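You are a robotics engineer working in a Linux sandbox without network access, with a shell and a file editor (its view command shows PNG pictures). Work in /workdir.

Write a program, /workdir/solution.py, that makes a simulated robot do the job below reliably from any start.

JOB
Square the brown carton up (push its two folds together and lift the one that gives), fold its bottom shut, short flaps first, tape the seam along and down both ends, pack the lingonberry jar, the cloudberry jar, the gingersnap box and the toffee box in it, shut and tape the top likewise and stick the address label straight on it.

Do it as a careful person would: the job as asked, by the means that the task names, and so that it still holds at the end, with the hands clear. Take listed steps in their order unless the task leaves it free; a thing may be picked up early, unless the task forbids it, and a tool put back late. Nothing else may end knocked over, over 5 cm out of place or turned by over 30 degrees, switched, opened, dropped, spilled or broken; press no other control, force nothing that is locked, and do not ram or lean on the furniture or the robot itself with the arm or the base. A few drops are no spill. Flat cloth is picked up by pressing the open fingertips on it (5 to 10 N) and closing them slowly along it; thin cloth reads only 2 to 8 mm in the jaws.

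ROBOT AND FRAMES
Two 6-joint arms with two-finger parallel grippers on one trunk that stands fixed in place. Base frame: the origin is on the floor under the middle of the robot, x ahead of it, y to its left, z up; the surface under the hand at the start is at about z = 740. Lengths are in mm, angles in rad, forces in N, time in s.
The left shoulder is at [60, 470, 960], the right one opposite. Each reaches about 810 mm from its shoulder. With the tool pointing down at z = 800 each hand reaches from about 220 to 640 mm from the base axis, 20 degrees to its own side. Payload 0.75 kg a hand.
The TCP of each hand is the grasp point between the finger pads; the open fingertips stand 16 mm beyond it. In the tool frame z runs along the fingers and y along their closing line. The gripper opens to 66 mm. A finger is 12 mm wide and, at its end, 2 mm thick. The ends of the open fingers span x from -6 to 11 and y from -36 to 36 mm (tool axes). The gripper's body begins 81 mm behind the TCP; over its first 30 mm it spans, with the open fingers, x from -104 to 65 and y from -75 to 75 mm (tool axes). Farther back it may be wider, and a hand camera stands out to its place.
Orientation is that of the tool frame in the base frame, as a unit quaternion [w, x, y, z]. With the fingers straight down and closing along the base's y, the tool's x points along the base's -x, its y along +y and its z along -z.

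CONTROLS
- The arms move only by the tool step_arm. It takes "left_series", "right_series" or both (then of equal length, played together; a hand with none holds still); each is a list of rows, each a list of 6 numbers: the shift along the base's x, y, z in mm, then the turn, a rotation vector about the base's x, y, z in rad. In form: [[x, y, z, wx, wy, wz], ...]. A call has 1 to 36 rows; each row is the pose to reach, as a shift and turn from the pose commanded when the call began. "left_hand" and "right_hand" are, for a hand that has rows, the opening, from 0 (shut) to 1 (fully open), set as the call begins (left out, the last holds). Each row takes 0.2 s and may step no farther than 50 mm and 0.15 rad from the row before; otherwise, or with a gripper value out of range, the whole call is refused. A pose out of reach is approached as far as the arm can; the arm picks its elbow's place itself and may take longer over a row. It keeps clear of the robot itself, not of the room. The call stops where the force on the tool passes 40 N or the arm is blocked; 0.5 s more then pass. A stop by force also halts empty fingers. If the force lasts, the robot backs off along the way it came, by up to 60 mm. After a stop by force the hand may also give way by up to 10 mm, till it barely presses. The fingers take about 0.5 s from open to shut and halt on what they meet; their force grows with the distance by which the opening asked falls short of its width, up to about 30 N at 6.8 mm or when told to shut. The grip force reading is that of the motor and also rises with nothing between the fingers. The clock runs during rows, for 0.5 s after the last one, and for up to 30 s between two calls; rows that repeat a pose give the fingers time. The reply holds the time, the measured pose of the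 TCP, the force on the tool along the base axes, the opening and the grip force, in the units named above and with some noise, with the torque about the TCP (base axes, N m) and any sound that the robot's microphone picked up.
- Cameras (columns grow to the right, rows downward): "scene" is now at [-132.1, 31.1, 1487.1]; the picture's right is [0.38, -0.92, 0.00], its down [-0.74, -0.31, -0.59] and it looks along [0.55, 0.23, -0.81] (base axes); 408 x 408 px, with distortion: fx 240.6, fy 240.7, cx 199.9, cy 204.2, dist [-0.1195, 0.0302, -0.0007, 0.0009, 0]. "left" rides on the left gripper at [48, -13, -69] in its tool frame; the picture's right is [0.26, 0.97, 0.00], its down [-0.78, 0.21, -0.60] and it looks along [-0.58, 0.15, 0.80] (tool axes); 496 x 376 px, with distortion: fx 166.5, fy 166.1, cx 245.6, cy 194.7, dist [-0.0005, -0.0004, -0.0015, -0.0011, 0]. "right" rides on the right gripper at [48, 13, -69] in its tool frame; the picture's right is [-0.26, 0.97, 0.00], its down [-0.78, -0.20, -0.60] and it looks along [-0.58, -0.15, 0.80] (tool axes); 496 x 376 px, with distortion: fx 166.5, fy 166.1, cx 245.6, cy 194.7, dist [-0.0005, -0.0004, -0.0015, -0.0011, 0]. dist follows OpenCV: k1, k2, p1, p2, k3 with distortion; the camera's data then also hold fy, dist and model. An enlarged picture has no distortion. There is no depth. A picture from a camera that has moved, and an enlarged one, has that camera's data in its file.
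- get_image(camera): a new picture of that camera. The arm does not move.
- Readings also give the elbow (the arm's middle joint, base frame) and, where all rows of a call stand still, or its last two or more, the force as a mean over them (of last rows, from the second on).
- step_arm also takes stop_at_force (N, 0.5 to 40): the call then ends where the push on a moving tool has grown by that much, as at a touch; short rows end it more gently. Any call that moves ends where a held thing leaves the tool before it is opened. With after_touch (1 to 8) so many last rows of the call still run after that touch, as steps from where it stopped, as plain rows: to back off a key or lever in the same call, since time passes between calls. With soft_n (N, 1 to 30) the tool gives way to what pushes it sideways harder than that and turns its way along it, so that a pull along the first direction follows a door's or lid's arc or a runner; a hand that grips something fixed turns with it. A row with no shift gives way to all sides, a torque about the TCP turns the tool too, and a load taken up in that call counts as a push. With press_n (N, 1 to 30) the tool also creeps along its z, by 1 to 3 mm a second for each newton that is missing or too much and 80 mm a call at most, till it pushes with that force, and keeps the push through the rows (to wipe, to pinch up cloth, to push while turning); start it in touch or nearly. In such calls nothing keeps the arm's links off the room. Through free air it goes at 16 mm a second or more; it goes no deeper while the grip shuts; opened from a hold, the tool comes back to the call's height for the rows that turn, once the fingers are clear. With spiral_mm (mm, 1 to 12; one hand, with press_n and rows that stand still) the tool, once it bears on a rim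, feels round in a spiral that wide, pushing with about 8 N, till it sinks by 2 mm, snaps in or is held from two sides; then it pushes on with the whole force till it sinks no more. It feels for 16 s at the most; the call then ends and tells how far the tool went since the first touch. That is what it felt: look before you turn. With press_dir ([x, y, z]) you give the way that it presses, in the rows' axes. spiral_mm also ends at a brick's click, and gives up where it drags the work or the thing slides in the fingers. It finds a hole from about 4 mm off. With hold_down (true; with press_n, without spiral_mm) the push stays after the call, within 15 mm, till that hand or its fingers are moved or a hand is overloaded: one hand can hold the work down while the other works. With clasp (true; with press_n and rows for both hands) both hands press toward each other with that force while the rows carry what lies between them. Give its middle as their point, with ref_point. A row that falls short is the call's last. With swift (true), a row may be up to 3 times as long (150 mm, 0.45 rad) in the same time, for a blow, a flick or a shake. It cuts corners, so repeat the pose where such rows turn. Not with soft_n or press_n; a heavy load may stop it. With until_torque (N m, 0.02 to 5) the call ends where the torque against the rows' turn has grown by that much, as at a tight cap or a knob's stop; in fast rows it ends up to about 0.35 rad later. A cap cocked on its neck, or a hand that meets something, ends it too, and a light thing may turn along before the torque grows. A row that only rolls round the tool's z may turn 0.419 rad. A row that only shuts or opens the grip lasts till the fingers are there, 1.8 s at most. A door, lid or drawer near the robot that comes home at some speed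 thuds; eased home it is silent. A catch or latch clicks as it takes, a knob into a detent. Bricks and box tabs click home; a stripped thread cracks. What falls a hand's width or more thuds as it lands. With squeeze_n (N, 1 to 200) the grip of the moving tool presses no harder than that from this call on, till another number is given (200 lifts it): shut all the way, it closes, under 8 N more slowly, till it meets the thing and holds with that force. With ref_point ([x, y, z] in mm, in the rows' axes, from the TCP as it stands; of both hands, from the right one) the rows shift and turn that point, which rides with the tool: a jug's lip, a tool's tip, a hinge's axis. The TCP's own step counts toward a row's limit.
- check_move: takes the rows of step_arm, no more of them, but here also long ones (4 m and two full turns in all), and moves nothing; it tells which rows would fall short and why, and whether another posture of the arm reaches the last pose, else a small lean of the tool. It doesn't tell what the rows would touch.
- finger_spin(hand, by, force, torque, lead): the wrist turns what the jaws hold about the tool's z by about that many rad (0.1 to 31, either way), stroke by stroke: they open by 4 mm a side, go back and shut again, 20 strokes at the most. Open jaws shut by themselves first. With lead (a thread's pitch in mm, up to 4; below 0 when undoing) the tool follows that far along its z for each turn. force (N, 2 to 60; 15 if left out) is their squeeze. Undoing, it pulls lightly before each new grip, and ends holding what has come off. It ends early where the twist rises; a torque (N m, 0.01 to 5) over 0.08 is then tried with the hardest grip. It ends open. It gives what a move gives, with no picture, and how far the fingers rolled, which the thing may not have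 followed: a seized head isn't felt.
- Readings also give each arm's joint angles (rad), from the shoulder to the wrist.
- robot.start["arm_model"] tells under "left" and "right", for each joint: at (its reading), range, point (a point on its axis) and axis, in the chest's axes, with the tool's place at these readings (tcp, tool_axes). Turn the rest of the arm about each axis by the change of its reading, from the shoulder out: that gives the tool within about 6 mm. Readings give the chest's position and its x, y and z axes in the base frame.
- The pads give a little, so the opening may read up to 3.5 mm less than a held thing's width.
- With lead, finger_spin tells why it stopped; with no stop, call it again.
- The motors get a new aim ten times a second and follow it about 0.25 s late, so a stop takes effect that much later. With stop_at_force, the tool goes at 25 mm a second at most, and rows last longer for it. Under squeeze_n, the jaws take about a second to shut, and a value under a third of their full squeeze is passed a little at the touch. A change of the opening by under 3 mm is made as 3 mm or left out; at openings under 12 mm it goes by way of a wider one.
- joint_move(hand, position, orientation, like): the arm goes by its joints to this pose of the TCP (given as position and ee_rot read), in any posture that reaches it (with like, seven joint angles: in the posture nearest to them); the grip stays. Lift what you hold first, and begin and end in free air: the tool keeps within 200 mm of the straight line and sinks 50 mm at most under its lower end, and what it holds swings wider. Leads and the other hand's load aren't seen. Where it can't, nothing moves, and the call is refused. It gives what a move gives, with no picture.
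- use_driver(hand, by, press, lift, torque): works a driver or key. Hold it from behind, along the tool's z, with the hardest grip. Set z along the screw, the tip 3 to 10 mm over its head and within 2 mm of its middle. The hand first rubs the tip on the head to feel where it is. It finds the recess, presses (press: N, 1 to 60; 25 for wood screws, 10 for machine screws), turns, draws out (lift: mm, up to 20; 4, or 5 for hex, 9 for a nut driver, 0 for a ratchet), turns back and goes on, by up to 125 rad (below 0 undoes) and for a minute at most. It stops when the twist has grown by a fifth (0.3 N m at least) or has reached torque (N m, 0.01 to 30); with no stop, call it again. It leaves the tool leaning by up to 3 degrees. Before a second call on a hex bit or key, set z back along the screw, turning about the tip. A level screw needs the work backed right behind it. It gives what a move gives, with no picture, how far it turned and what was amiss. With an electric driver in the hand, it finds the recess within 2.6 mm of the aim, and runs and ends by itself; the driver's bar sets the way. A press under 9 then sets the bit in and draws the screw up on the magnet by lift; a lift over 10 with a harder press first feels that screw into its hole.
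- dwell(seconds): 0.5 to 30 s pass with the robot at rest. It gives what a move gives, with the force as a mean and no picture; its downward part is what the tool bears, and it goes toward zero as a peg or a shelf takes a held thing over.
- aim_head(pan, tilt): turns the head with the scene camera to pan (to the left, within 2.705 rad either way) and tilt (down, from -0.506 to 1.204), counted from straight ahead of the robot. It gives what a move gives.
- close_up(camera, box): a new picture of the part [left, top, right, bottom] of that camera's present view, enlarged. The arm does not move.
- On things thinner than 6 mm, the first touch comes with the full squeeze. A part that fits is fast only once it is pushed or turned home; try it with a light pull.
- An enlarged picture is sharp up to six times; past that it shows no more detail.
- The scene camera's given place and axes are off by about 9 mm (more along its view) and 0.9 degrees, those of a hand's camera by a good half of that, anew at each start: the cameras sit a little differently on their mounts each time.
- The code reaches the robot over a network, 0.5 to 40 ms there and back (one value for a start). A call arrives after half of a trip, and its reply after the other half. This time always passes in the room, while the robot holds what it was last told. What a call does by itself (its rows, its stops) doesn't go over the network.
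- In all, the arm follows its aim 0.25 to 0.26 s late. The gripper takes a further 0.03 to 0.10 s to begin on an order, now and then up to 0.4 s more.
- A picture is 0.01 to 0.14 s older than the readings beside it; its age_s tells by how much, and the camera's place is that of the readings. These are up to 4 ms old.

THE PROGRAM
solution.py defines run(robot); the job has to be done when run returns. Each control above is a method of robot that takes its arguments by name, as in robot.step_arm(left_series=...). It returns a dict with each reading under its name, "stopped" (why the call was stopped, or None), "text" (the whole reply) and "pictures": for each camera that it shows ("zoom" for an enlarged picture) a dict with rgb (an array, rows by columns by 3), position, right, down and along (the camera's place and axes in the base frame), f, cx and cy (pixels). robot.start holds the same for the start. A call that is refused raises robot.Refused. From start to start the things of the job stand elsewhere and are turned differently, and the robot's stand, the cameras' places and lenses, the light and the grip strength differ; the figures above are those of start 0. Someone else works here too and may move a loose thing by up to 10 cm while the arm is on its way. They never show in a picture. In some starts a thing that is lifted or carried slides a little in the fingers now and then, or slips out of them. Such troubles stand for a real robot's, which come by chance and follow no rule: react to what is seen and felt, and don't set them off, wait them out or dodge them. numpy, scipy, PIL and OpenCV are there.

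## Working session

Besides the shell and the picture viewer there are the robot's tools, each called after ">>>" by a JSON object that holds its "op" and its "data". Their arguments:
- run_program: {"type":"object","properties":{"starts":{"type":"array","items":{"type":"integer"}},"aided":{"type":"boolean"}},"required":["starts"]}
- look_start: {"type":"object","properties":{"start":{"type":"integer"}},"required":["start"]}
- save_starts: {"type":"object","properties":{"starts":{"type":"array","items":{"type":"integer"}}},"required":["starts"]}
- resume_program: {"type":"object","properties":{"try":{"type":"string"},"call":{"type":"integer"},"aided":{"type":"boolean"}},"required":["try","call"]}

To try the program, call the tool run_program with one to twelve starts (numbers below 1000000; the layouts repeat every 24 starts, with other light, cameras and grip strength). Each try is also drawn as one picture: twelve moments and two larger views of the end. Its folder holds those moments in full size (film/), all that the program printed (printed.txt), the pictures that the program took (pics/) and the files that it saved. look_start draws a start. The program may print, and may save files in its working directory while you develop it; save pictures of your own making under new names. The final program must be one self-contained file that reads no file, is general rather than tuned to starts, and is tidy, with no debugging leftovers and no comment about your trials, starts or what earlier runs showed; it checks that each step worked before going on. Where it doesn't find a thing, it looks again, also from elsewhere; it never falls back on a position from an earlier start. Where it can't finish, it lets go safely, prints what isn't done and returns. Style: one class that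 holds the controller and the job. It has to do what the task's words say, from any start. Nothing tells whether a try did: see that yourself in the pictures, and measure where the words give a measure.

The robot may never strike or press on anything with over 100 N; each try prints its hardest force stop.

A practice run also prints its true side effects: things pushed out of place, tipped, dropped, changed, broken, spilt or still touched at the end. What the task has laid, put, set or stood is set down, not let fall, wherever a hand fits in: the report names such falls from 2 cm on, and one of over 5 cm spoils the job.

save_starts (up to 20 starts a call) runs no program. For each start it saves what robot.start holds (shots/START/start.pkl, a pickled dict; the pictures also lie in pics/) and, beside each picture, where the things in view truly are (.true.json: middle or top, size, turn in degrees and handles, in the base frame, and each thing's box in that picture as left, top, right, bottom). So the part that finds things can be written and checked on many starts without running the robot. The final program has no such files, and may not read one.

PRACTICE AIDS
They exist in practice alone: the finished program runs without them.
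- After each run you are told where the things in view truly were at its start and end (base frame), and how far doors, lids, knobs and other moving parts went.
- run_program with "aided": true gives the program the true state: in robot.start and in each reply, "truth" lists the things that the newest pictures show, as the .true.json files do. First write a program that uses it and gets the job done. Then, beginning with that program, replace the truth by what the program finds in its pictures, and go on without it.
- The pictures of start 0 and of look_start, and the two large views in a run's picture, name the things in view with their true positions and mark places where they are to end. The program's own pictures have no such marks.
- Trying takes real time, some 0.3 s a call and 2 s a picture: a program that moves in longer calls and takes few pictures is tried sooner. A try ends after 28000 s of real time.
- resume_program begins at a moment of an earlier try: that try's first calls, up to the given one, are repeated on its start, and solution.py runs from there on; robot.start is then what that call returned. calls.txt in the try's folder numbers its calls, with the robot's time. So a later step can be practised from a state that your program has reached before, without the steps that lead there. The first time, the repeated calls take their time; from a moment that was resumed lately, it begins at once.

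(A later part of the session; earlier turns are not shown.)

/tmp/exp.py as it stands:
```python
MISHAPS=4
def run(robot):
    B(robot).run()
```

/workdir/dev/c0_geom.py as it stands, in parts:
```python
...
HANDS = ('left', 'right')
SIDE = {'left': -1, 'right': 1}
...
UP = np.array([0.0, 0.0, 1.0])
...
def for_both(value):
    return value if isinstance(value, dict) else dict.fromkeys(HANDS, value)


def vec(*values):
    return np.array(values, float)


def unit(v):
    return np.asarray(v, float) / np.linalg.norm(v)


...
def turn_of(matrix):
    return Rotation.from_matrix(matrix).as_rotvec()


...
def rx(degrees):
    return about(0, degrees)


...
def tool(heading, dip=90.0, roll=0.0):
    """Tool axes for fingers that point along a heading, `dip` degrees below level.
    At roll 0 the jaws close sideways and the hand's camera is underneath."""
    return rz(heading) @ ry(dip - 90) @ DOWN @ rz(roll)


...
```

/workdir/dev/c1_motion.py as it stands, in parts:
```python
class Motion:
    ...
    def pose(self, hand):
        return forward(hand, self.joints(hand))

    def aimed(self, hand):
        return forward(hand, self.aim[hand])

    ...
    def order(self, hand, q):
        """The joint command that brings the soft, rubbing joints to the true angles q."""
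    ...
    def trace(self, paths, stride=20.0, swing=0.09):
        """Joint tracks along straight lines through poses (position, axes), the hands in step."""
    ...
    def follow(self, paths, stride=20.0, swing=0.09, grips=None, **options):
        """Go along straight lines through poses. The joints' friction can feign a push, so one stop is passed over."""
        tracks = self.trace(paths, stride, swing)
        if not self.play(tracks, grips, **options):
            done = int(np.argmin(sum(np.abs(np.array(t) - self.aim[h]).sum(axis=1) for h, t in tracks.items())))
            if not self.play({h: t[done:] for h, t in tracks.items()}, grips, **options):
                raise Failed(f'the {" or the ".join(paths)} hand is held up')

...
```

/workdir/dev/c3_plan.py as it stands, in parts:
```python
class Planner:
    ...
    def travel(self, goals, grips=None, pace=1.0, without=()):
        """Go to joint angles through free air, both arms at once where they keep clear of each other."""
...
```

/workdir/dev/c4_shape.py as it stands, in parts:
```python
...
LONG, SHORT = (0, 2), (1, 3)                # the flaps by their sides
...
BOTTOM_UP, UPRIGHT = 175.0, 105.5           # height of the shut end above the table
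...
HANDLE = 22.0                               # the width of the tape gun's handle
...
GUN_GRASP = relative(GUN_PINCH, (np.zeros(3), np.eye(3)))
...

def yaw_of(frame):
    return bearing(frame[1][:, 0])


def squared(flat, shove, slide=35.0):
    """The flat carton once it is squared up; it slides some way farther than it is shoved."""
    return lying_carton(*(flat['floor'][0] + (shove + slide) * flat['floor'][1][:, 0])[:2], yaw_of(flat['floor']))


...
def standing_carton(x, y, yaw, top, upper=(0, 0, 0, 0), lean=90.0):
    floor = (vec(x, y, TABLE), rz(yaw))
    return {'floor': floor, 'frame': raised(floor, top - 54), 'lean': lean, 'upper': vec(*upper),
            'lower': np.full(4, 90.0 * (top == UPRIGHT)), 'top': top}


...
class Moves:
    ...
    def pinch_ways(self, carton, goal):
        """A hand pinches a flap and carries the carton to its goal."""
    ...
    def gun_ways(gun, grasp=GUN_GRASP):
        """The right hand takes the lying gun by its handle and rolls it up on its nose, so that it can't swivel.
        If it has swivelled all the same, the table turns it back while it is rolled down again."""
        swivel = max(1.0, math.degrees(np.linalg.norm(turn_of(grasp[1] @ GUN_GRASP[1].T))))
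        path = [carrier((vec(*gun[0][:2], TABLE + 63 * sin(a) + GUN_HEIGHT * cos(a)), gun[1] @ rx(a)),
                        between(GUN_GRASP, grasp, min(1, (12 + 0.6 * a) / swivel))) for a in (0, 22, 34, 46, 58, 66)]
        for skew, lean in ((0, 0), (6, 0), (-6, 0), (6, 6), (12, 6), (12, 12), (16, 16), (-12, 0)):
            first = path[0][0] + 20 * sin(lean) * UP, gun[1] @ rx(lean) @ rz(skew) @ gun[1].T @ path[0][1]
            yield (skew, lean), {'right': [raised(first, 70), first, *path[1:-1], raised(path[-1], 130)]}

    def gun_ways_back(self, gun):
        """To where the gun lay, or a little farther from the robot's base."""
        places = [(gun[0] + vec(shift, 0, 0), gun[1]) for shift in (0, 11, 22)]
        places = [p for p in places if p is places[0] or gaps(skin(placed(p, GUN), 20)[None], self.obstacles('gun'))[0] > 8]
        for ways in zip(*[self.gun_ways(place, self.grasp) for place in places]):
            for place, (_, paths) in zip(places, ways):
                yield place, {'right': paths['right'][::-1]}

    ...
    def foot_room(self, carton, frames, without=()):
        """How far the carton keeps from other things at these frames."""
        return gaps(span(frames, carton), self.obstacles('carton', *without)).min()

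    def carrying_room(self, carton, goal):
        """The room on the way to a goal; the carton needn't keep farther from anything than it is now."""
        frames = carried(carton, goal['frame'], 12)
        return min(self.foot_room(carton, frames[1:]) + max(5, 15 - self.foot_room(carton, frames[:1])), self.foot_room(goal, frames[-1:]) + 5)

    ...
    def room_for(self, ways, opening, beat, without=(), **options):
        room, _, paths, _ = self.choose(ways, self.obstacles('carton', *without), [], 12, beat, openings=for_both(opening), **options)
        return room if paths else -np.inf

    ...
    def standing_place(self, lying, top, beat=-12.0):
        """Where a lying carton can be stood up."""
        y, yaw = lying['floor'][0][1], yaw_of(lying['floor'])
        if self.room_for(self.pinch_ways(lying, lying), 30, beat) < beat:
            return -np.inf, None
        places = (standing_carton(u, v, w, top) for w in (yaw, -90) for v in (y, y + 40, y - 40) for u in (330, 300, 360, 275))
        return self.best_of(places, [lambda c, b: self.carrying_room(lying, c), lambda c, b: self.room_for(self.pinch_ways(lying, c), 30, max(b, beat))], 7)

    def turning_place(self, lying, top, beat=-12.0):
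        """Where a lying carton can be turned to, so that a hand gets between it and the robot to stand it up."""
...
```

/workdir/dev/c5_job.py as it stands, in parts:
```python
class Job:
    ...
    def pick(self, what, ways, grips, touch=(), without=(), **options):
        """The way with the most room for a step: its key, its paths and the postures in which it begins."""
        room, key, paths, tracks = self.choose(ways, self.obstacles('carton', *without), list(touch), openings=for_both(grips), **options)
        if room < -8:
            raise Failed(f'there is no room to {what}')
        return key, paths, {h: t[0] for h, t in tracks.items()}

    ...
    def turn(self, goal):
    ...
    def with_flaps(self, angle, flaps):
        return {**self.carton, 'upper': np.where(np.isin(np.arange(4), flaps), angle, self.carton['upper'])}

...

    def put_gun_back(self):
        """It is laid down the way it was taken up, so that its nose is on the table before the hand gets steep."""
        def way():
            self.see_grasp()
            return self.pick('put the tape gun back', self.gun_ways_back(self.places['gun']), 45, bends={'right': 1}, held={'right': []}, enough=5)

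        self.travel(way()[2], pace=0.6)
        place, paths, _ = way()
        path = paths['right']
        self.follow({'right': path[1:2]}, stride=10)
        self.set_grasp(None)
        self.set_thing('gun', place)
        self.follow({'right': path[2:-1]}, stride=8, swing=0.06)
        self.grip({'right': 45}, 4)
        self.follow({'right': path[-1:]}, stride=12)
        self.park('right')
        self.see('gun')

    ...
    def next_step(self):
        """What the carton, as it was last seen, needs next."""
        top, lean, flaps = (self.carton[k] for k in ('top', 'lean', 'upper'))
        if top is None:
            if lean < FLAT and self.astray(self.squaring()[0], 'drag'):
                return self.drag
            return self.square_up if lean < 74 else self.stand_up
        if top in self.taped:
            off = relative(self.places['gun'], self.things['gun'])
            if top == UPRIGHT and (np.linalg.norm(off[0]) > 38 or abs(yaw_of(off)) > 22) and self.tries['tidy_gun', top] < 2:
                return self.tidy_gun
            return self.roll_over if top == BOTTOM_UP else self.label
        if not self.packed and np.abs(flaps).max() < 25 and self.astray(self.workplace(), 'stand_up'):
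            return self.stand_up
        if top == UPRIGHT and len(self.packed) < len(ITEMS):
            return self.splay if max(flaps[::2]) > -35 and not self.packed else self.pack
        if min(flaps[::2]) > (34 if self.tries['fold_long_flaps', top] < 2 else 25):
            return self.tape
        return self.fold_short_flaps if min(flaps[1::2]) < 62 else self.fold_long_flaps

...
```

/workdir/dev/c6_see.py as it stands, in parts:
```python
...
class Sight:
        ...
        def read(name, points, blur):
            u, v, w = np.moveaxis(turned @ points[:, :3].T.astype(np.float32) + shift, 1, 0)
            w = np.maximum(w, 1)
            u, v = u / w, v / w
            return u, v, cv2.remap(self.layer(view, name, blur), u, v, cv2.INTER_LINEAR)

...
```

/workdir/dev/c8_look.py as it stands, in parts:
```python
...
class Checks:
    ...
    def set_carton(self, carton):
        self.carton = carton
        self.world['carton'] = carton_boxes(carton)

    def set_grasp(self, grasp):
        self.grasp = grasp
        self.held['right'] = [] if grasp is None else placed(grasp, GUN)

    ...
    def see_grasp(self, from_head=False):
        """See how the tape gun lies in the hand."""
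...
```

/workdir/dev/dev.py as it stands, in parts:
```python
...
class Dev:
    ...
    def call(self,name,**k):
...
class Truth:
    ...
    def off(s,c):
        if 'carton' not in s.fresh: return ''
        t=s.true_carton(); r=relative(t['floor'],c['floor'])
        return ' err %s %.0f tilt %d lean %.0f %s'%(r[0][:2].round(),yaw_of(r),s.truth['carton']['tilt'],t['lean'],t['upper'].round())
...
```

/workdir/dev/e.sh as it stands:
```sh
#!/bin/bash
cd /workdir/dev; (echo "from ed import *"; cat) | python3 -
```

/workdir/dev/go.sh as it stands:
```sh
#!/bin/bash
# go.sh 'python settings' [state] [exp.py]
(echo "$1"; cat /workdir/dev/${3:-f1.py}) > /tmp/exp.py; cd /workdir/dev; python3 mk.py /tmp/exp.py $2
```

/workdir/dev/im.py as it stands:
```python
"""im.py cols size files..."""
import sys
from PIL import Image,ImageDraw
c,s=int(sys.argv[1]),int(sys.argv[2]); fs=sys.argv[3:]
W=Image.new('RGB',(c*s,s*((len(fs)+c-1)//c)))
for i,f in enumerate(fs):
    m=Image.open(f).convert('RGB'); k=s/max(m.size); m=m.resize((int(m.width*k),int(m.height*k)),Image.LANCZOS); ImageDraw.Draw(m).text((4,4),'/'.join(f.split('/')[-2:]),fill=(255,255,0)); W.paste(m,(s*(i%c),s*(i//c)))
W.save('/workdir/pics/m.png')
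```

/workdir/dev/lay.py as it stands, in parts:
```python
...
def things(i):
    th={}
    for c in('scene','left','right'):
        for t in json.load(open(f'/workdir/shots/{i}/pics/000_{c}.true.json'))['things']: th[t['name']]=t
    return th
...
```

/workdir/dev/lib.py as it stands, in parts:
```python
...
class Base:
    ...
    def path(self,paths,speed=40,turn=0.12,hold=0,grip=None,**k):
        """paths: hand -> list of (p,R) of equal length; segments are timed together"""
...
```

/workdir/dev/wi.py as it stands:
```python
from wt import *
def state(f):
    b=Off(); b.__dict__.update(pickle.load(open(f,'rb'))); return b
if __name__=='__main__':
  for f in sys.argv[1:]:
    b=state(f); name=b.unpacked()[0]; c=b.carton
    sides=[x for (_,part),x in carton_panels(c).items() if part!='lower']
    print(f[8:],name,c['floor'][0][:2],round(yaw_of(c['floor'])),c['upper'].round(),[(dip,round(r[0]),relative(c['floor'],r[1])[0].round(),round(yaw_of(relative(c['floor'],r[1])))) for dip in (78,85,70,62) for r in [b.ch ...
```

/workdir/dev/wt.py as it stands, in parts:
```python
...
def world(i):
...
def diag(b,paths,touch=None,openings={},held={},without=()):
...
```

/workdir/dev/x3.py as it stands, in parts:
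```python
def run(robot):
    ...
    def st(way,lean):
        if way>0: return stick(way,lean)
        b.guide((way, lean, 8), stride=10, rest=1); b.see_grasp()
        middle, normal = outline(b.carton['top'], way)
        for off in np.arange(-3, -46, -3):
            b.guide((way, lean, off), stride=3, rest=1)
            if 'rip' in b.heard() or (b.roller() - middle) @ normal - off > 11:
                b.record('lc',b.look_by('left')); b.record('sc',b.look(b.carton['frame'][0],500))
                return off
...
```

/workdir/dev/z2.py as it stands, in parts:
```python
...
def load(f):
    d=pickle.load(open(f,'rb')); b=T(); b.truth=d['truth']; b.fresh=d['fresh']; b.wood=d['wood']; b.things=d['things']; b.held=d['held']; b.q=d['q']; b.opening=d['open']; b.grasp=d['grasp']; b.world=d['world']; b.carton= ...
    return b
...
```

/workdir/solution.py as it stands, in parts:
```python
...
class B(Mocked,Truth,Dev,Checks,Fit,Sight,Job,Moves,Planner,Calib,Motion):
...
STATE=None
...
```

```bash
cd /workdir/dev; cat ../runs/118_start174/log.txt | cut -c1-170 | head -24; grep -v "grasp\|>>" ../runs/118_start170/log.txt | sed -n '/roll_over/,$p' | cut -c1-150 | grep -v "confirm\|see150" | head -50; python3 im.py 2 600 ../runs/118_start174/s095_mishap.png ../runs/118_start170/s474_mishap.png
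```

```text
== 42 drag 59s cpu 27 plan 7
56 93s carton 450 0.60 [ 450. -170.] -88 lean 2 [-6. -2.  3.  1.] | err [1. 2.] 0 tilt 0 lean 2 [0. 0. 0. 0.]
== 56 square_up 93s cpu 28
   pick square the carton up 5 {'left': (-25, 66, 0), 'right': (-25, 62, 38)}
86   opened [0.32, 0.55, 0.51]  err [ 3. -5.] 1 tilt 1 lean 37 [0. 0. 0. 0.]
95 154s carton 450 0.65 [ 448. -297.] -86 lean 83 [-3. -1.  3. -0.] | err [0. 3.] 1 tilt 0 lean 83 [0. 0. 0. 0.]
== 95 stand_up 154s cpu 29
Mishap: there is no room to stand the carton up.
104 167s carton 450 0.66 [ 448. -297.] -86 lean 83 [-3. -1.  3. -0.] | err [1. 3.] 1 tilt 0 lean 83 [0. 0. 0. 0.]
105    see15 gun 0.84 [ 447. -547.] [-0. -1.  0.] 0 tilt 0
106    see15 label 0.85 [519. 140.] [2. 1. 0.] 0 tilt 0
107    see15 toffee 0.84 [298.  79.] [0. 0. 0.] 0 tilt 0
108    see15 ginger 0.72 [293. 190.] [-0.  1.  0.] 0 tilt 0
109    see15 cloudb 0.92 [385.  82.] [-0. -1.  0.]  tilt 0
110    see15 lingon 0.91 [380. 193.] [ 0. -0.  0.]  tilt 0
== 110 stand_up 167s cpu 33
Mishap: there is no room to stand the carton up.
119 178s carton 450 0.66 [ 448. -297.] -86 lean 83 [-3. -2.  3. -0.] | err [0. 3.] 1 tilt 0 lean 83 [0. 0. 0. 0.]
120    see15 gun 0.84 [ 447. -547.] [-0. -0.  0.] 0 tilt 0
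121    see15 label 0.85 [519. 140.] [2. 1. 0.] 0 tilt 0
122    see15 toffee 0.84 [298.  79.] [-0.  0.  0.] 1 tilt 0
123    see15 ginger 0.73 [293. 189.] [-0.  1.  0.] 0 tilt 0
124    see15 cloudb 0.92 [385.  82.] [ 0. -1.  0.]  tilt 0
125    see15 lingon 0.92 [380. 192.] [ 0. -0.  0.]  tilt 0
== 235 roll_over 460s cpu 55
   pick clasp the carton 2 {'left': (0, 56), 'right': (70, 33)}
263 509s carton 450 0.66 [ 471. -137.] -85 lean 91 [ 2. -2.  1. -1.] | err [3. 1.] 0 tilt 180 lean 89 [1. 0. 1. 0.]
== 263 stand_up 509s cpu 56
   pick carry the carton 6 4
274 536s carton 450 0.55 [ 384. -118.] -58 lean 91 [-0.  1.  2. -0.] | err [2. 2.] 1 tilt 90 lean 91 [1. 0. 1. 0.]
== 274 splay 536s cpu 58
282 559s carton 450 0.57 [ 387. -121.] -62 lean 91 [-65.   1. -53.  -0.] | err [0. 2.] 0 tilt 90 lean 91 [-65.   0. -59.   0.]
== 282 pack 559s cpu 59
283    see15 toffee 0.84 [290. 179.] [-0.  0.  0.] 0 tilt 0
298    set toffee left [-185.  -33.   17.] -29 tilt 0
== 299 pack 587s cpu 61
300    see15 toffee 0.84 [271.  25.] [ 0. -1.  0.] 1 tilt 0
316    set toffee left [-186.  -32.   17.] -28 tilt 0
== 317 pack 615s cpu 62
318    see15 toffee 0.84 [271.  27.] [ 0. -0.  0.] 0 tilt 0
332    set toffee right [ 54. -16.  25.] 92 tilt 0
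336 652s carton 450 0.57 [ 388. -122.] -62 lean 91 [-65.   1. -52.  -1.] | err [1. 2.] 0 tilt 90 lean 91 [-65.   0. -59.   0.]
== 336 pack 652s cpu 63
337    see15 ginger 0.72 [297. 288.] [-0. -0.  0.] 0 tilt 0
352    set ginger left [-201.  -24.   20.] -29 tilt 0
== 353 pack 681s cpu 64
354    see15 ginger 0.80 [272.  43.] [ 1. -1.  0.] 1 tilt 0
STOP 362 stopped in row 6 (right hand): the held thing left the tool; the commanded pose is now the
Mishap: the gingersnap box has slipped out.
374 711s carton 450 0.57 [ 388. -122.] -62 lean 91 [-65.   1. -53.  -0.] | err [1. 2.] 0 tilt 90 lean 91 [-65.   0. -59.   0.]
375    see15 gun 0.69 [ 404. -334.] [-2. -1.  0.] 0 tilt 0
376    see15 label 0.84 [509. 162.] [1. 1. 0.] 0 tilt 0
377    see15 ginger 0.79 [271.  43.] [ 1. -1.  0.] 0 tilt 0
378    see15 lingon 0.92 [377. 172.] [1. 0. 0.]  tilt 0
379    see15 cloudb 0.95 [384. 282.] [-0. -0.  0.]  tilt 0
== 379 pack 711s cpu 67
380    see15 ginger 0.79 [270.  43.] [ 1. -1.  0.] 0 tilt 0
396    set ginger right [-56.  12.  27.] -87 tilt 0
399 746s carton 450 0.57 [ 388. -122.] -62 lean 91 [-65.   1. -52.  -1.] | err [1. 2.] 0 tilt 90 lean 91 [-65.   0. -59.   0.]
== 399 pack 746s cpu 68
400    see15 lingon 0.93 [376. 172.] [ 0. -0.  0.]  tilt 0
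414    set lingon left [-190.  -31.   33.] -53 tilt 0
== 415 pack 770s cpu 69
416    see15 lingon 0.93 [270.  30.] [ 1. -1.  0.]  tilt 0
434    set lingon right [-1. 27. 37.] -32 tilt 0
437 804s carton 450 0.57 [ 388. -122.] -62 lean 91 [-65.   1. -52.  -0.] | err [1. 2.] 0 tilt 90 lean 91 [-65.   0. -59.   0.]
== 437 pack 804s cpu 70
438    see15 cloudb 0.95 [384. 282.] [-0. -0.  0.]  tilt 0
453    set cloudb left [-153.  -20.   33.] -96 tilt 0
== 454 pack 831s cpu 70
455    see15 cloudb 0.89 [299.   2.] [ 1. -1.  0.]  tilt 0
471    set cloudb right [ -1. -47.  37.] -41 tilt 0
474 864s carton 450 0.54 [ 377. -128.] -62 lean 91 [-66.   2. -54.  -1.] | err [1. 2.] 0 tilt 90 lean 91 [-65.   0. -58.   0.]
== 474 fold_short_flaps 864s cpu 71Traceback (most recent call last):
  File "/workdir/dev/im.py", line 7, in <module>
    m=Image.open(f).convert('RGB'); k=s/max(m.size); m=m.resize((int(m.width*k),int(m.height*k)),Image.LANCZOS); ImageDraw.Draw(m).text((4,4),'/'.join(f.split('/')[-2:]),fill=(255,255,0)); W.paste(m,(s*(i%c),s*(i//c)))
      ~~~~~~~~~~^^^
    fp = builtins.open(filename, "rb")
FileNotFoundError: [Errno 2] No such file or directory: '../runs/118_start174/s095_mishap.png'
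```

View /workdir/pics/m.png

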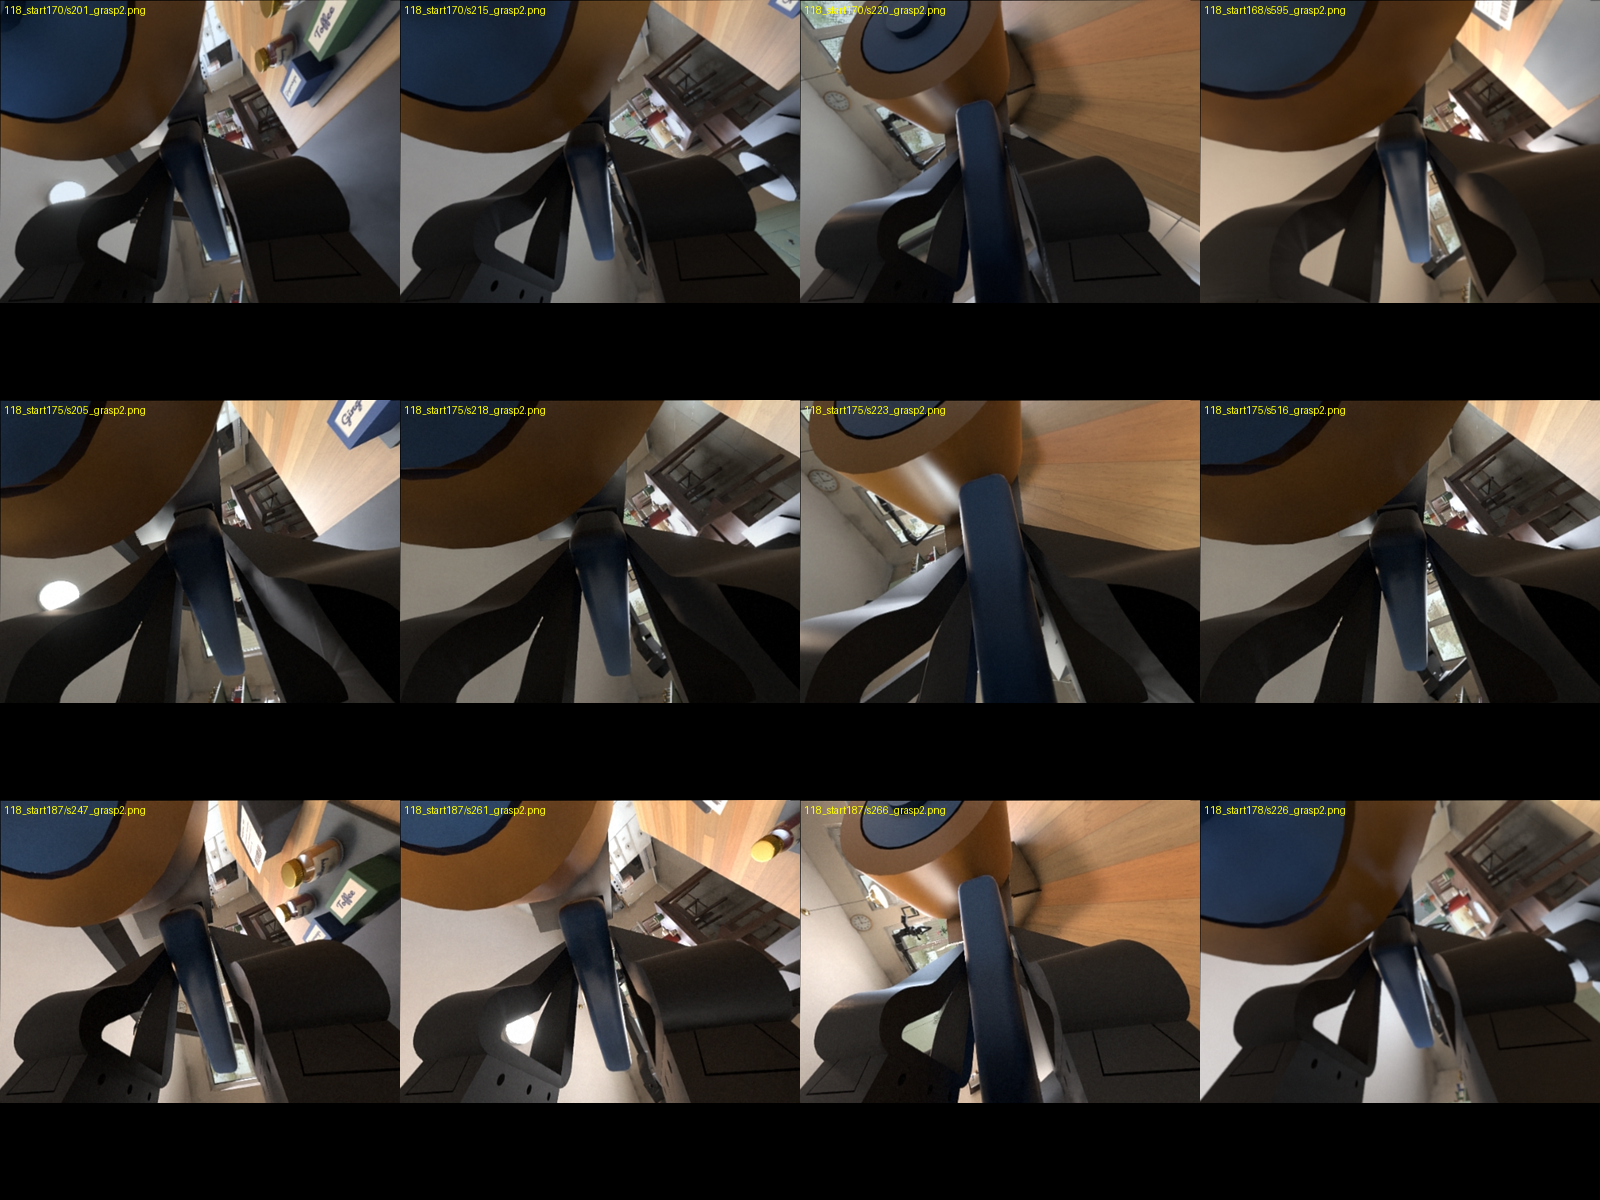

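```bash
cd /workdir/dev; sed -n 41,45p c4_shape.py; sed -n 94,100p c4_shape.py; sed -n 309,332p c4_shape.py; sed -n 427,430p c4_shape.py; cat > /tmp/t.py <<'EOF'
import sys; sys.path.insert(0,'/workdir/dev')
from wi import *
b=state('/workdir/runs/118_start174/at095.pkl'); c=b.carton
print('flat place',b.places['flat'][0]['floor'][0],yaw_of(b.places['flat'][0]['floor']),b.places['flat'][1], 'expected',squared(*b.places['flat'])['floor'][0])
print({k:v[0][:2].round().tolist() for k,v in b.things.items()})
for k,paths in b.pinch_ways(c,c):
    print(k,diag(b,paths,[],for_both(30),without=('carton',)))
print('foot',b.foot_room(c,[c['frame']]))
for u in (330,300,360,275):
    g=standing_carton(u,-297,-86,BOTTOM_UP); print(u,b.carrying_room(c,g),b.foot_room(g,[g['frame']]),b.room_for(b.pinch_ways(c,g),30,-50))
print(b.standing_place(c,BOTTOM_UP,-30)[0], b.turning_place(c,BOTTOM_UP,-30)[0])
EOF
python3 /tmp/t.py; ls ../runs/118_start174/*.png | head -8; python3 im.py 2 600 ../runs/118_start174/s096_mishap.png ../runs/118_start174/s056_carton.png
```

```text
def squared(flat, shove, slide=35.0):
    """The flat carton once it is squared up; it slides some way farther than it is shoved."""
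    return lying_carton(*(flat['floor'][0] + (shove + slide) * flat['floor'][1][:, 0])[:2], yaw_of(flat['floor']))


def carried(carton, goal, lift):
    """The carton's frames on the way to a goal frame, with its lowest edge `lift` above the table."""
    corners = (skin(carton_boxes(carton), 500) - carton['frame'][0]) @ carton['frame'][1]
    frames = [between(carton['frame'], goal, part) for part in np.linspace(0, 1, 9)]
    return [carton['frame'], *[(vec(*p[:2], TABLE + lift - (corners @ r[2]).min()), r) for p, r in frames], goal]


    def pinch_ways(self, carton, goal):
        """A hand pinches a flap and carries the carton to its goal."""
        frames = carried(carton, goal['frame'], 12)
        panels = carton_panels(carton)
        pinches = [(h, 2, 0, facing(h, dip)) for h in HANDS[::-1] for dip in (70, 55, 85)]
        if carton['top'] is None:
            pinches += [(h, 2 - SIDE[h], across * SIDE[h], rx(-90) @ tool(90, dip)) for h in HANDS[::-1]
                        for dip, across in ((48, -13), (35, 5), (25, 25))]
        for key, (hand, k, across, axes) in enumerate(pinches):
            pinch = within(relative(carton['frame'], panels[SIDES[k], 'upper']), (vec(across, 0, 18), rz(-90 * k) @ axes))
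            path = [within(f, pinch) for f in frames]
            entry = backed((path[0][0] + 20 * carton['frame'][1][:, 2], path[0][1]), 36)
            yield key, {hand: [entry, *path, raised(path[-1], 50)]}

    def turn_ways(self, carton, goal):
        """The shut fingertips, low on the end walls and off their middles, turn the lying carton to the left."""
        def poses(hand, dip, first, last):
            stations = [(frames[0], 22, first), *zip(frames, [0] * 5, np.linspace(first, last, 5)), (frames[-1], 22, last)]
            return [within(frame, reaching(SIDE[hand] * vec(END + gap, 34, 0) + 17 * UP, facing(hand, dip, skew), TOE)) for frame, gap, skew in stations]

        frames = [relative(carton['floor'], between(carton['floor'], goal['floor'], t)) for t in np.linspace(0, 1, 5)]
        keys = [(dip, *skews) for dip in (42, 48, 60) for skews in ((0, 0), (20, -20), (0, -20), (20, 0), (20, 20), (-20, -20))]
        return self.ways_of_each(carton, dict.fromkeys(HANDS, keys), poses)

    def foot_room(self, carton, frames, without=()):
        """How far the carton keeps from other things at these frames."""
        return gaps(span(frames, carton), self.obstacles('carton', *without)).min()

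flat place [ 450.  -172.8  740. ] -90.0 45 expected [ 450.  -252.8  740. ]
{'carton': [385.0, -154.0], 'gun': [447.0, -548.0], 'label': [520.0, 141.0], 'leaflet': [684.0, -182.0], 'tub': [669.0, -783.0], 'gingersnap box': [293.0, 189.0], 'toffee box': [298.0, 79.0], 'lingonberry jar': [381.0, 193.0], 'cloudberry jar': [386.0, 82.0], 'board': [341.0, 136.0]}
0 r+ room -22@0/15 q[  47   53  169 -148  131  110] body -58@0 table 3@0
1 r+ room 2@0/15 q[  1  50 168 134 122  62] body -44@0 table 11@0
2 r+ room 30@0/15 q[  74   43  163 -111  103  113] body -28@0
3 l+ room -153@2/15 q[ 83  84  13 -96  67   9] body 2@0
4 l+ room -109@2/15 q[  80   85   13 -100   50   11] body 7@0
5 l+ room -203@2/15 q[ 84  84  13 -94  83   8] body 7@0
6 r- room 17@0/15 q[ 10  -3 168  -4 -28  12] body -8@0
7 r- room -1@0/15 q[ 14   6 175   4 -57   9] body -43@0 table 16@0
8 r+ room -10@2/15 q[  13   22  168 -175   74 -172] body -61@0 table -4@0
9 l+ room -129@14/15 q[ 78  75  13 -42  91  78] body 6@0
10 l+ room -122@2/15 q[ 80  80  13 -55  87  83] body -2@0
11 l+ room -120@2/15 q[ 82  81  13 -65  87  85] body -5@0
foot 60.0
330 65.0 60.0 -28.321220384275307
300 46.62746743489299 41.70339493149038 -28.321220384275307
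360 65.0 60.0 -28.321220384275307
275 21.627467434892964 16.70339493149038 -28.321220384275307
-12.0 -16.626686143428042
../runs/118_start174/film.png
../runs/118_start174/s044_confirm.png
../runs/118_start174/s056_carton.png
../runs/118_start174/s058_confirm.png
../runs/118_start174/s086_up.png
../runs/118_start174/s095_carton.png
../runs/118_start174/s096_mishap.png
../runs/118_start174/s104_carton.png
```

View /workdir/pics/m.png

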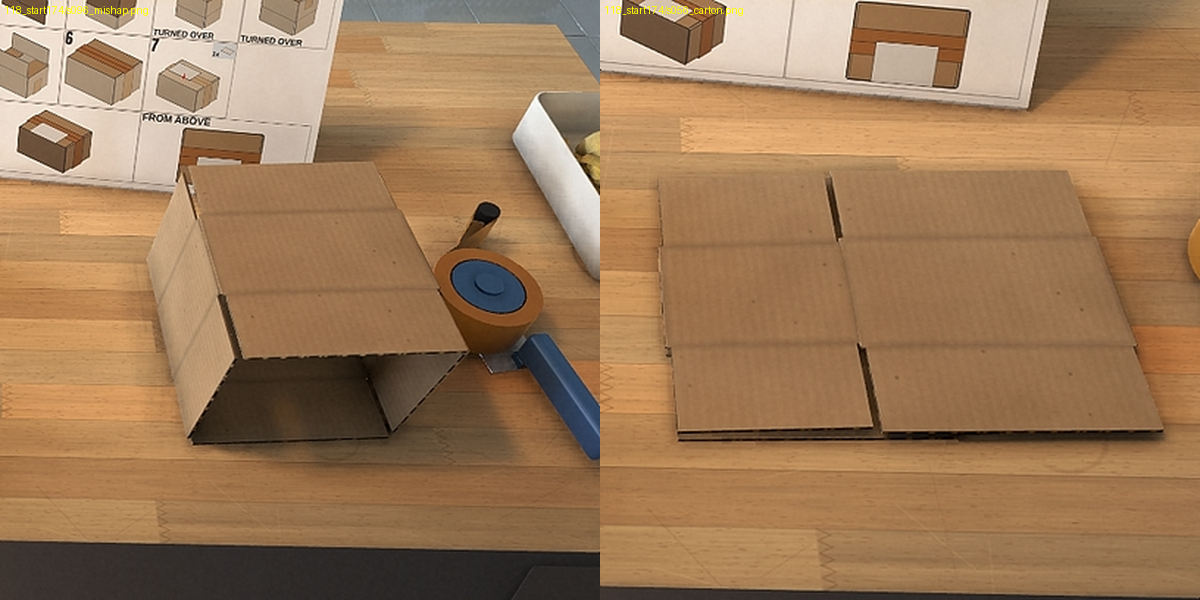

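```bash
cd /workdir/dev; ./e.sh <<'EOF'
sub('c4_shape.py',"""            pinches += [(h, 2 - SIDE[h], across * SIDE[h], rx(-90) @ tool(90, dip)) for h in HANDS[::-1]
                        for dip, across in ((48, -13), (35, 5), (25, 25))]""","""            pinches += [(h, 2 - side, across * side, rx(-90) @ tool(90, dip)) for h, side in (('right', SIDE['right']), ('left', SIDE['left']), ('right', SIDE['left']))
                        for dip, across in ((48, -13), (35, 5), (25, 25))]""")
EOF
grep -n "^SIDE" c0_geom.py; python3 /tmp/t.py | tail -9
```

```text
12:SIDE = {'left': -1, 'right': 1}
12 r- room 62@14/15 q[ 58  10 136  94 -30 -46] body 16@0
13 r- room 79@0/15 q[ 73  15 144  80 -49 -16] body 2@0
14 r- room 77@0/15 q[ 78  19 145  80 -61 -10] body -1@0
foot 60.0
330 65.0 60.0 14.19217047793909
300 46.62746743489299 41.70339493149038 15.976040041635756
360 65.0 60.0 3.5368199419761077
275 21.627467434892964 16.70339493149038 15.976040041635756
14.535148991902123 -16.626686143428042
```

```bash
cd /workdir/dev; grep -n "def tool" -A8 c0_geom.py; grep -n "def set_grasp" -A6 c8_look.py c5_job.py c4_shape.py; ./e.sh <<'EOF'
sub('c4_shape.py',"""def yaw_of(frame):""","""def swivel_of(grasp):
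    \"\"\"How far the tape gun has turned in the jaws.\"\"\"
    return math.degrees(np.linalg.norm(turn_of(grasp[1] @ GUN_GRASP[1].T)))


def yaw_of(frame):""")
sub('c4_shape.py',"swivel = max(1.0, math.degrees(np.linalg.norm(turn_of(grasp[1] @ GUN_GRASP[1].T))))","swivel = max(1.0, swivel_of(grasp))")
sub('c5_job.py',"""    def put_gun_back(self):
        \"\"\"It is laid down the way it was taken up, so that its nose is on the table before the hand gets steep.\"\"\"
        def way():
            self.see_grasp()
            return self.pick('put the tape gun back', self.gun_ways_back(self.places['gun']), 45, bends={'right': 1}, held={'right': []}, enough=5)

        self.travel(way()[2], pace=0.6)
        place, paths, _ = way()
""","""    def hang_gun(self):
        \"\"\"A gun that has swivelled swings back where it hangs from fingers that point a little upward.\"\"\"
        ways = ((None, {'right': [(vec(x, -400, z), tool(heading, -22)) for z in (1100, 1105)]}) for heading in (80, 60, 100) for x in (420, 480))
        self.travel(self.pick('let the tape gun hang', ways, HANDLE, bends={'right': 1})[2], pace=0.6)
        self.call('dwell', seconds=3)
        self.see_grasp()

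    def put_gun_back(self):
        \"\"\"It is laid down the way it was taken up, so that its nose is on the table before the hand gets steep.\"\"\"
        def way():
            self.see_grasp()
            if swivel_of(self.grasp) > 25:
                self.hang_gun()
            return self.pick('put the tape gun back', self.gun_ways_back(self.places['gun']), 45, bends={'right': 1}, held={'right': []}, enough=5)

        self.travel(way()[2], pace=0.6)
        place, paths, starts = way()
        self.travel(starts, pace=0.6)
""")
sub('c5_job.py',"if top == UPRIGHT and (np.linalg.norm(off[0]) > 38 or","if (np.linalg.norm(off[0]) > 38 or")
EOF
cat > e40.py <<'EOF'
def run(robot):
    b=B(robot); b.__dict__.update(pickle.load(open(STATE,'rb')))
    T=[t for t in pickle.load(open('/workdir/runs/118_start187/trace.pkl','rb')) if t['n']<=265][-1]
    b.n=266
    for h in HANDS: b.aim[h]=T[h]['aim']; b.slack[h]=T[h]['slack']; b.trim[h]=T[h]['trim']; b.sent[h]=b.order(h,b.aim[h])
    b.places['gun']=b.things['gun']; del b.world['gun']; b.set_grasp(GUN_GRASP); b.opening['right']=22
    b.set_carton(b.with_flaps(90,LONG+SHORT))
    b.put_gun_back()
EOF
cat mk.py | head -40
```

```text
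90:def tool(heading, dip=90.0, roll=0.0):
91-    """Tool axes for fingers that point along a heading, `dip` degrees below level.
92-    At roll 0 the jaws close sideways and the hand's camera is underneath."""
93-    return rz(heading) @ ry(dip - 90) @ DOWN @ rz(roll)
94-
95-
96-def reaching(point, axes, spot):
97-    """The tool pose that puts its `spot` (tool axes) at a point."""
98-    return point - axes @ np.asarray(spot, float), axes
c8_look.py:46:    def set_grasp(self, grasp):
c8_look.py-47-        self.grasp = grasp
c8_look.py-48-        self.held['right'] = [] if grasp is None else placed(grasp, GUN)
c8_look.py-49-
c8_look.py-50-    def see_carton(self, *others, flaps=()):
c8_look.py-51-        """Find the carton, which is about as it is thought to be but for the flaps named, or else as in one of the other guesses."""
c8_look.py-52-        guesses, screens, best = [self.carton, *others], self.screens(), (0.35, None)
#!/usr/bin/env python3
"""mk.py exp.py [state.pkl]: builds ../solution.py for an experiment"""
import sys,glob,base64,zlib,re,py_compile
src=''.join(open(f).read() for f in sorted(glob.glob('/workdir/dev/c[0-9]*.py')))
classes=[c for c in re.findall(r'^class (\w+):',src,re.M)]
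src+='\n'+open('/workdir/dev/dev.py').read()
src+='\nclass B(Mocked,Truth,Dev,%s):\n    def __init__(self,robot):\n        self.truth={}; self.fresh=set(); self.robot=robot; self.init_motion(robot); self.init_job()\n        if STATE:\n            st=pickle.load(open(STATE,"rb")); st.pop("heard",0); st["push"]={}; self.__dict__.update(st)\n            if "aim" not in st: [(self.restart(h),self.resync(h)) for h in HANDS]\n        self.take_truth(robot.start)\n'%','.join(classes[::-1])
src+='import base64,zlib\nSTATE=%r\n'%(__import__('os').path.abspath(sys.argv[2]) if len(sys.argv)>2 else None)
src+=open(sys.argv[1]).read()+'\nrun=quiet(run)\n'
open('/workdir/solution.py','w').write(src); py_compile.compile('/workdir/solution.py',doraise=True)
```

```bash
cd /workdir/dev; cat > e40.py <<'EOF'
def run(robot):
    b=B(robot)
    T=[t for t in pickle.load(open('/workdir/runs/118_start187/trace.pkl','rb')) if t['n']<=265][-1]
    b.n=266
    b.places['gun']=b.things['gun']; del b.world['gun']; b.set_grasp(GUN_GRASP); b.opening['right']=22
    for h in HANDS: b.aim[h]=T[h]['aim']; b.slack[h]=T[h]['slack']; b.trim[h]=T[h]['trim']; b.sent[h]=b.order(h,b.aim[h])
    b.set_carton(b.with_flaps(90,LONG+SHORT))
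    b.put_gun_back()
EOF
./go.sh 'MISHAPS=4' ../runs/118_start187/at189.pkl e40.py; sed -n 260,268p ../runs/118_start187/calls.txt
```

```text
260 475.8 s step_arm
261 478.8 s step_arm
262 478.8 s get_image
263 478.9 s close_up
264 480.2 s step_arm
265 481.4 s step_arm
266 482.9 s step_arm
267 484.0 s step_arm
268 485.5 s step_arm
```

>>> {"op": "resume_program", "data": {"try": "runs/118_start187", "call": 261, "aided": true}}

```text
start 187: the program ran to its end; ended at 497 s after 11 calls; force stops 0; side effects: none; picture: runs/119_start187/film.png
truly, at the start (base frame, mm): brown carton middle [380.0, 26.0, 742.0], turned -79.0 degrees; lingonberry jar middle [319.0, 361.0, 781.0], turned -88.0 degrees; brown carton inside top [336.0, 17.0, 813.0], turned -79.0 degrees; cloudberry jar middle [322.0, 251.0, 781.0], turned -88.0 degrees; gingersnap box middle [232.0, 358.0, 768.0], turned -88.0 degrees; toffee box middle [235.0, 248.0, 765.0], turned -88.0 degrees; address label middle [467.0, 262.0, 815.0], turned -111.0 degrees; brown carton left bottom flap middle [293.0, 39.0, 748.0], turned to 0.0 degrees (shut 90.0, open 0.0); brown carton front bottom flap middle [295.0, 9.0, 742.0], turned to 0.0 degrees (shut 90.0, open 0.0); brown carton left wall middle [374.0, 55.0, 748.0], turned to 2.0 degrees (shut 90.0, open 0.0); brown carton back bottom flap middle [323.0, -128.0, 751.0], turned to 0.0 degrees (shut 90.0, open 0.0); brown carton back wall middle [407.0, -111.0, 751.0], turned to 178.0 degrees (shut 90.0, open 0.0); preserve board middle [278.0, 304.0, 744.0], turned -88.0 degrees; brown carton left top flap middle [455.0, 71.0, 748.0], turned to 0.0 degrees (shut 90.0, open 0.0); brown carton front top flap middle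 [465.0, 43.0, 742.0], turned to 0.0 degrees (shut 90.0, open 0.0); brown carton back top flap middle [492.0, -95.0, 751.0], turned to 0.0 degrees (shut 90.0, open 0.0)
truly, at the end (base frame, mm): brown carton middle [310.0, -182.0, 861.0], turned -51.0 degrees; lingonberry jar middle [319.0, 361.0, 781.0], turned -88.0 degrees; brown carton inside top [366.0, -137.0, 906.0], turned -51.0 degrees; cloudberry jar middle [322.0, 251.0, 781.0], turned -88.0 degrees; gingersnap box middle [232.0, 358.0, 768.0], turned -88.0 degrees; toffee box middle [235.0, 248.0, 765.0], turned -88.0 degrees; address label middle [467.0, 262.0, 815.0], turned -111.0 degrees; blue tape gun middle [390.0, -435.0, 769.0], turned 8.0 degrees; brown carton right bottom flap middle [411.0, -190.0, 906.0], turned to 93.2 degrees (shut 90.0, open 0.0); brown carton right wall middle [432.0, -218.0, 861.0], turned to 87.3 degrees (shut 90.0, open 0.0); brown carton front bottom flap middle [338.0, -160.0, 912.0], turned to 90.3 degrees (shut 90.0, open 0.0); preserve board middle [278.0, 304.0, 744.0], turned -88.0 degrees; yellow t-shirt middle [607.0, -619.0, 781.0], its own corners (two of the hem, then the upper outer ends) [[611.0, -683.0, 745.0], [611.0, -630.0, 745.0], [710.0, -599.0, 745.0], [531.0, -676.0, 745.0]], the middle of its top edge [618.0, -554.0, 746.0], 18% lying open; brown carton back bottom flap middle [398.0, -119.0, 912.0], turned to 90.4 degrees (shut 90.0, open 0.0); brown carton right top flap middle [432.0, -218.0, 779.0], turned to -0.0 degrees (shut 90.0, open 0.0)
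truly, parts that move: brown carton left bottom flap turns from 90 (shut) to 0 (open) degrees: 0 at the start, 0 to 148.8 on the way, 90.7 at the end; brown carton front bottom flap turns from 90 (shut) to 0 (open) degrees: 0 at the start, -1.5 to 90.4 on the way, 90.3 at the end; brown carton left wall turns from 90 (shut) to 0 (open) degrees: 2 at the start, 2 to 135 on the way, 87.3 at the end; brown carton back bottom flap turns from 90 (shut) to 0 (open) degrees: 0 at the start, -1.7 to 90.4 on the way, 90.4 at the end; brown carton back wall turns from 90 (shut) to 0 (open) degrees: 178 at the start, 45 to 178 on the way, 92.7 at the end; brown carton left top flap turns from 90 (shut) to 0 (open) degrees: 0 at the start, 0 to 0 on the way, 0 at the end; brown carton front top flap turns from 90 (shut) to 0 (open) degrees: 0 at the start, 0 to 2.8 on the way, 0.8 at the end; brown carton back top flap turns from 90 (shut) to 0 (open) degrees: 0 at the start, -0.4 to 1.5 on the way, 0.7 at the end
END
```

```bash
cd /workdir/dev; cat ../runs/119_start187/log.txt | cut -c1-200; cat ../runs/119_start187/calls.txt | tail -12
```

```text
267   grasp 0.58 turn -18 err [ 1. -2.  2.] w 21.8
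   pick put the tape gun back 6 
269   grasp 0.67 turn -18 err [ 1. -3.  3.] w 21.8
   pick put the tape gun back 6 
277    see15 gun 0.86 [ 380. -436.] [-0.  3.  0.] 0 tilt 0
END
261 478.6 s step_arm
262 478.6 s get_image
263 479.7 s step_arm
264 479.7 s get_image
265 480.7 s step_arm
266 483.8 s step_arm
267 488.0 s step_arm
268 489.5 s step_arm
269 491.2 s step_arm
270 496.2 s step_arm
271 497.3 s step_arm
272 497.3 s close_up
```

```bash
cd /workdir/dev; python3 - <<'EOF'
s=open('e40.py').read()
s=s.replace("    b.put_gun_back()","""    b.see_grasp()
    p,R=b.aimed('right'); b.follow({'right':[(p+vec(40,0,130),R)]})
    p,R=b.aimed('right'); R2=turn(np.radians(-30)*unit(np.cross(R[:,2],UP)))@R
    b.follow({'right':[(p,R2)]}); print('zz',b.pose('right')[1][2]); b.call('dwell',seconds=2); b.see_grasp(); b.follow({'right':[(p,R)]})
    b.put_gun_back()""")
open('e40.py','w').write(s)
EOF
./go.sh 'MISHAPS=4' ../runs/118_start187/at189.pkl e40.py
```

```text
(no output)
```

>>> {"op": "resume_program", "data": {"try": "runs/118_start187", "call": 261, "aided": true}}

```text
start 187: the program ran to its end; ended at 571 s after 27 calls; force stops 0; side effects: none; picture: runs/120_start187/film.png
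truly, at the start (base frame, mm): brown carton middle [380.0, 26.0, 742.0], turned -79.0 degrees; lingonberry jar middle [319.0, 361.0, 781.0], turned -88.0 degrees; brown carton inside top [336.0, 17.0, 813.0], turned -79.0 degrees; cloudberry jar middle [322.0, 251.0, 781.0], turned -88.0 degrees; gingersnap box middle [232.0, 358.0, 768.0], turned -88.0 degrees; toffee box middle [235.0, 248.0, 765.0], turned -88.0 degrees; address label middle [467.0, 262.0, 815.0], turned -111.0 degrees; brown carton left bottom flap middle [293.0, 39.0, 748.0], turned to 0.0 degrees (shut 90.0, open 0.0); brown carton front bottom flap middle [295.0, 9.0, 742.0], turned to 0.0 degrees (shut 90.0, open 0.0); brown carton left wall middle [374.0, 55.0, 748.0], turned to 2.0 degrees (shut 90.0, open 0.0); brown carton back bottom flap middle [323.0, -128.0, 751.0], turned to 0.0 degrees (shut 90.0, open 0.0); brown carton back wall middle [407.0, -111.0, 751.0], turned to 178.0 degrees (shut 90.0, open 0.0); preserve board middle [278.0, 304.0, 744.0], turned -88.0 degrees; brown carton left top flap middle [455.0, 71.0, 748.0], turned to 0.0 degrees (shut 90.0, open 0.0); brown carton front top flap middle [465.0, 43.0, 742.0], turned to 0.0 degrees (shut 90.0, open 0.0); brown carton back top flap middle [492.0, -95.0, 751.0], turned to 0.0 degrees (shut 90.0, open 0.0)
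truly, at the end (base frame, mm): brown carton middle [310.0, -182.0, 861.0], turned -51.0 degrees; lingonberry jar middle [319.0, 361.0, 781.0], turned -88.0 degrees; brown carton inside top [366.0, -137.0, 906.0], turned -51.0 degrees; cloudberry jar middle [322.0, 251.0, 781.0], turned -88.0 degrees; gingersnap box middle [232.0, 358.0, 768.0], turned -88.0 degrees; toffee box middle [235.0, 248.0, 765.0], turned -88.0 degrees; address label middle [467.0, 262.0, 815.0], turned -111.0 degrees; blue tape gun middle [405.0, -436.0, 769.0], turned 10.0 degrees; brown carton right bottom flap middle [411.0, -190.0, 906.0], turned to 93.2 degrees (shut 90.0, open 0.0); brown carton right wall middle [432.0, -218.0, 861.0], turned to 87.3 degrees (shut 90.0, open 0.0); brown carton front bottom flap middle [338.0, -160.0, 912.0], turned to 90.3 degrees (shut 90.0, open 0.0); preserve board middle [278.0, 304.0, 744.0], turned -88.0 degrees; yellow t-shirt middle [607.0, -619.0, 781.0], its own corners (two of the hem, then the upper outer ends) [[611.0, -683.0, 745.0], [611.0, -630.0, 745.0], [710.0, -599.0, 745.0], [531.0, -676.0, 745.0]], the middle of its top edge [618.0, -554.0, 746.0], 18% lying open; brown carton back bottom flap middle [398.0, -119.0, 912.0], turned to 90.4 degrees (shut 90.0, open 0.0); brown carton right top flap middle [432.0, -218.0, 779.0], turned to -0.0 degrees (shut 90.0, open 0.0)
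truly, parts that move: brown carton left bottom flap turns from 90 (shut) to 0 (open) degrees: 0 at the start, 0 to 90.7 on the way, 90.7 at the end; brown carton front bottom flap turns from 90 (shut) to 0 (open) degrees: 0 at the start, 0 to 90.3 on the way, 90.3 at the end; brown carton left wall turns from 90 (shut) to 0 (open) degrees: 2 at the start, 2 to 87.3 on the way, 87.3 at the end; brown carton back bottom flap turns from 90 (shut) to 0 (open) degrees: 0 at the start, 0 to 90.4 on the way, 90.4 at the end; brown carton back wall turns from 90 (shut) to 0 (open) degrees: 178 at the start, 178 to 178 on the way, 178 at the end; brown carton left top flap turns from 90 (shut) to 0 (open) degrees: 0 at the start, 0 to 0 on the way, 0 at the end; brown carton front top flap turns from 90 (shut) to 0 (open) degrees: 0 at the start, 0 to 0.8 on the way, 0.8 at the end; brown carton back top flap turns from 90 (shut) to 0 (open) degrees: 0 at the start, 0 to 0 on the way, 0 at the end
END
```

```bash
cd /workdir/dev; cat ../runs/120_start187/log.txt | cut -c1-200
```

```text
267   grasp 0.58 turn -18 err [ 1. -2.  2.] w 21.8
zz [ 0.1 -0.6 -0.8]
271   grasp 0.27 turn -38 err [ 26.  -5. -20.] w 21.8
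271   grasp 0.39 turn -49 err [ 4. -5. -3.] w 21.8
273   grasp 0.47 turn -50 err [ 1. -4.  3.] w 21.8
277   grasp 0.33 turn -31 err [-8. -4. 10.] w 21.8
277   grasp 0.40 turn -26 err [-0. -4. -0.] w 21.8
   pick put the tape gun back -2 
280   grasp 0.55 turn -26 err [ 4. -4. -1.] w 21.8
284   grasp 0.58 turn -25 err [-1. -5.  2.] w 21.8
   pick put the tape gun back 1 
293    see15 gun 0.86 [ 395. -436.] [-1.  3.  0.] -1 tilt 0
END
```

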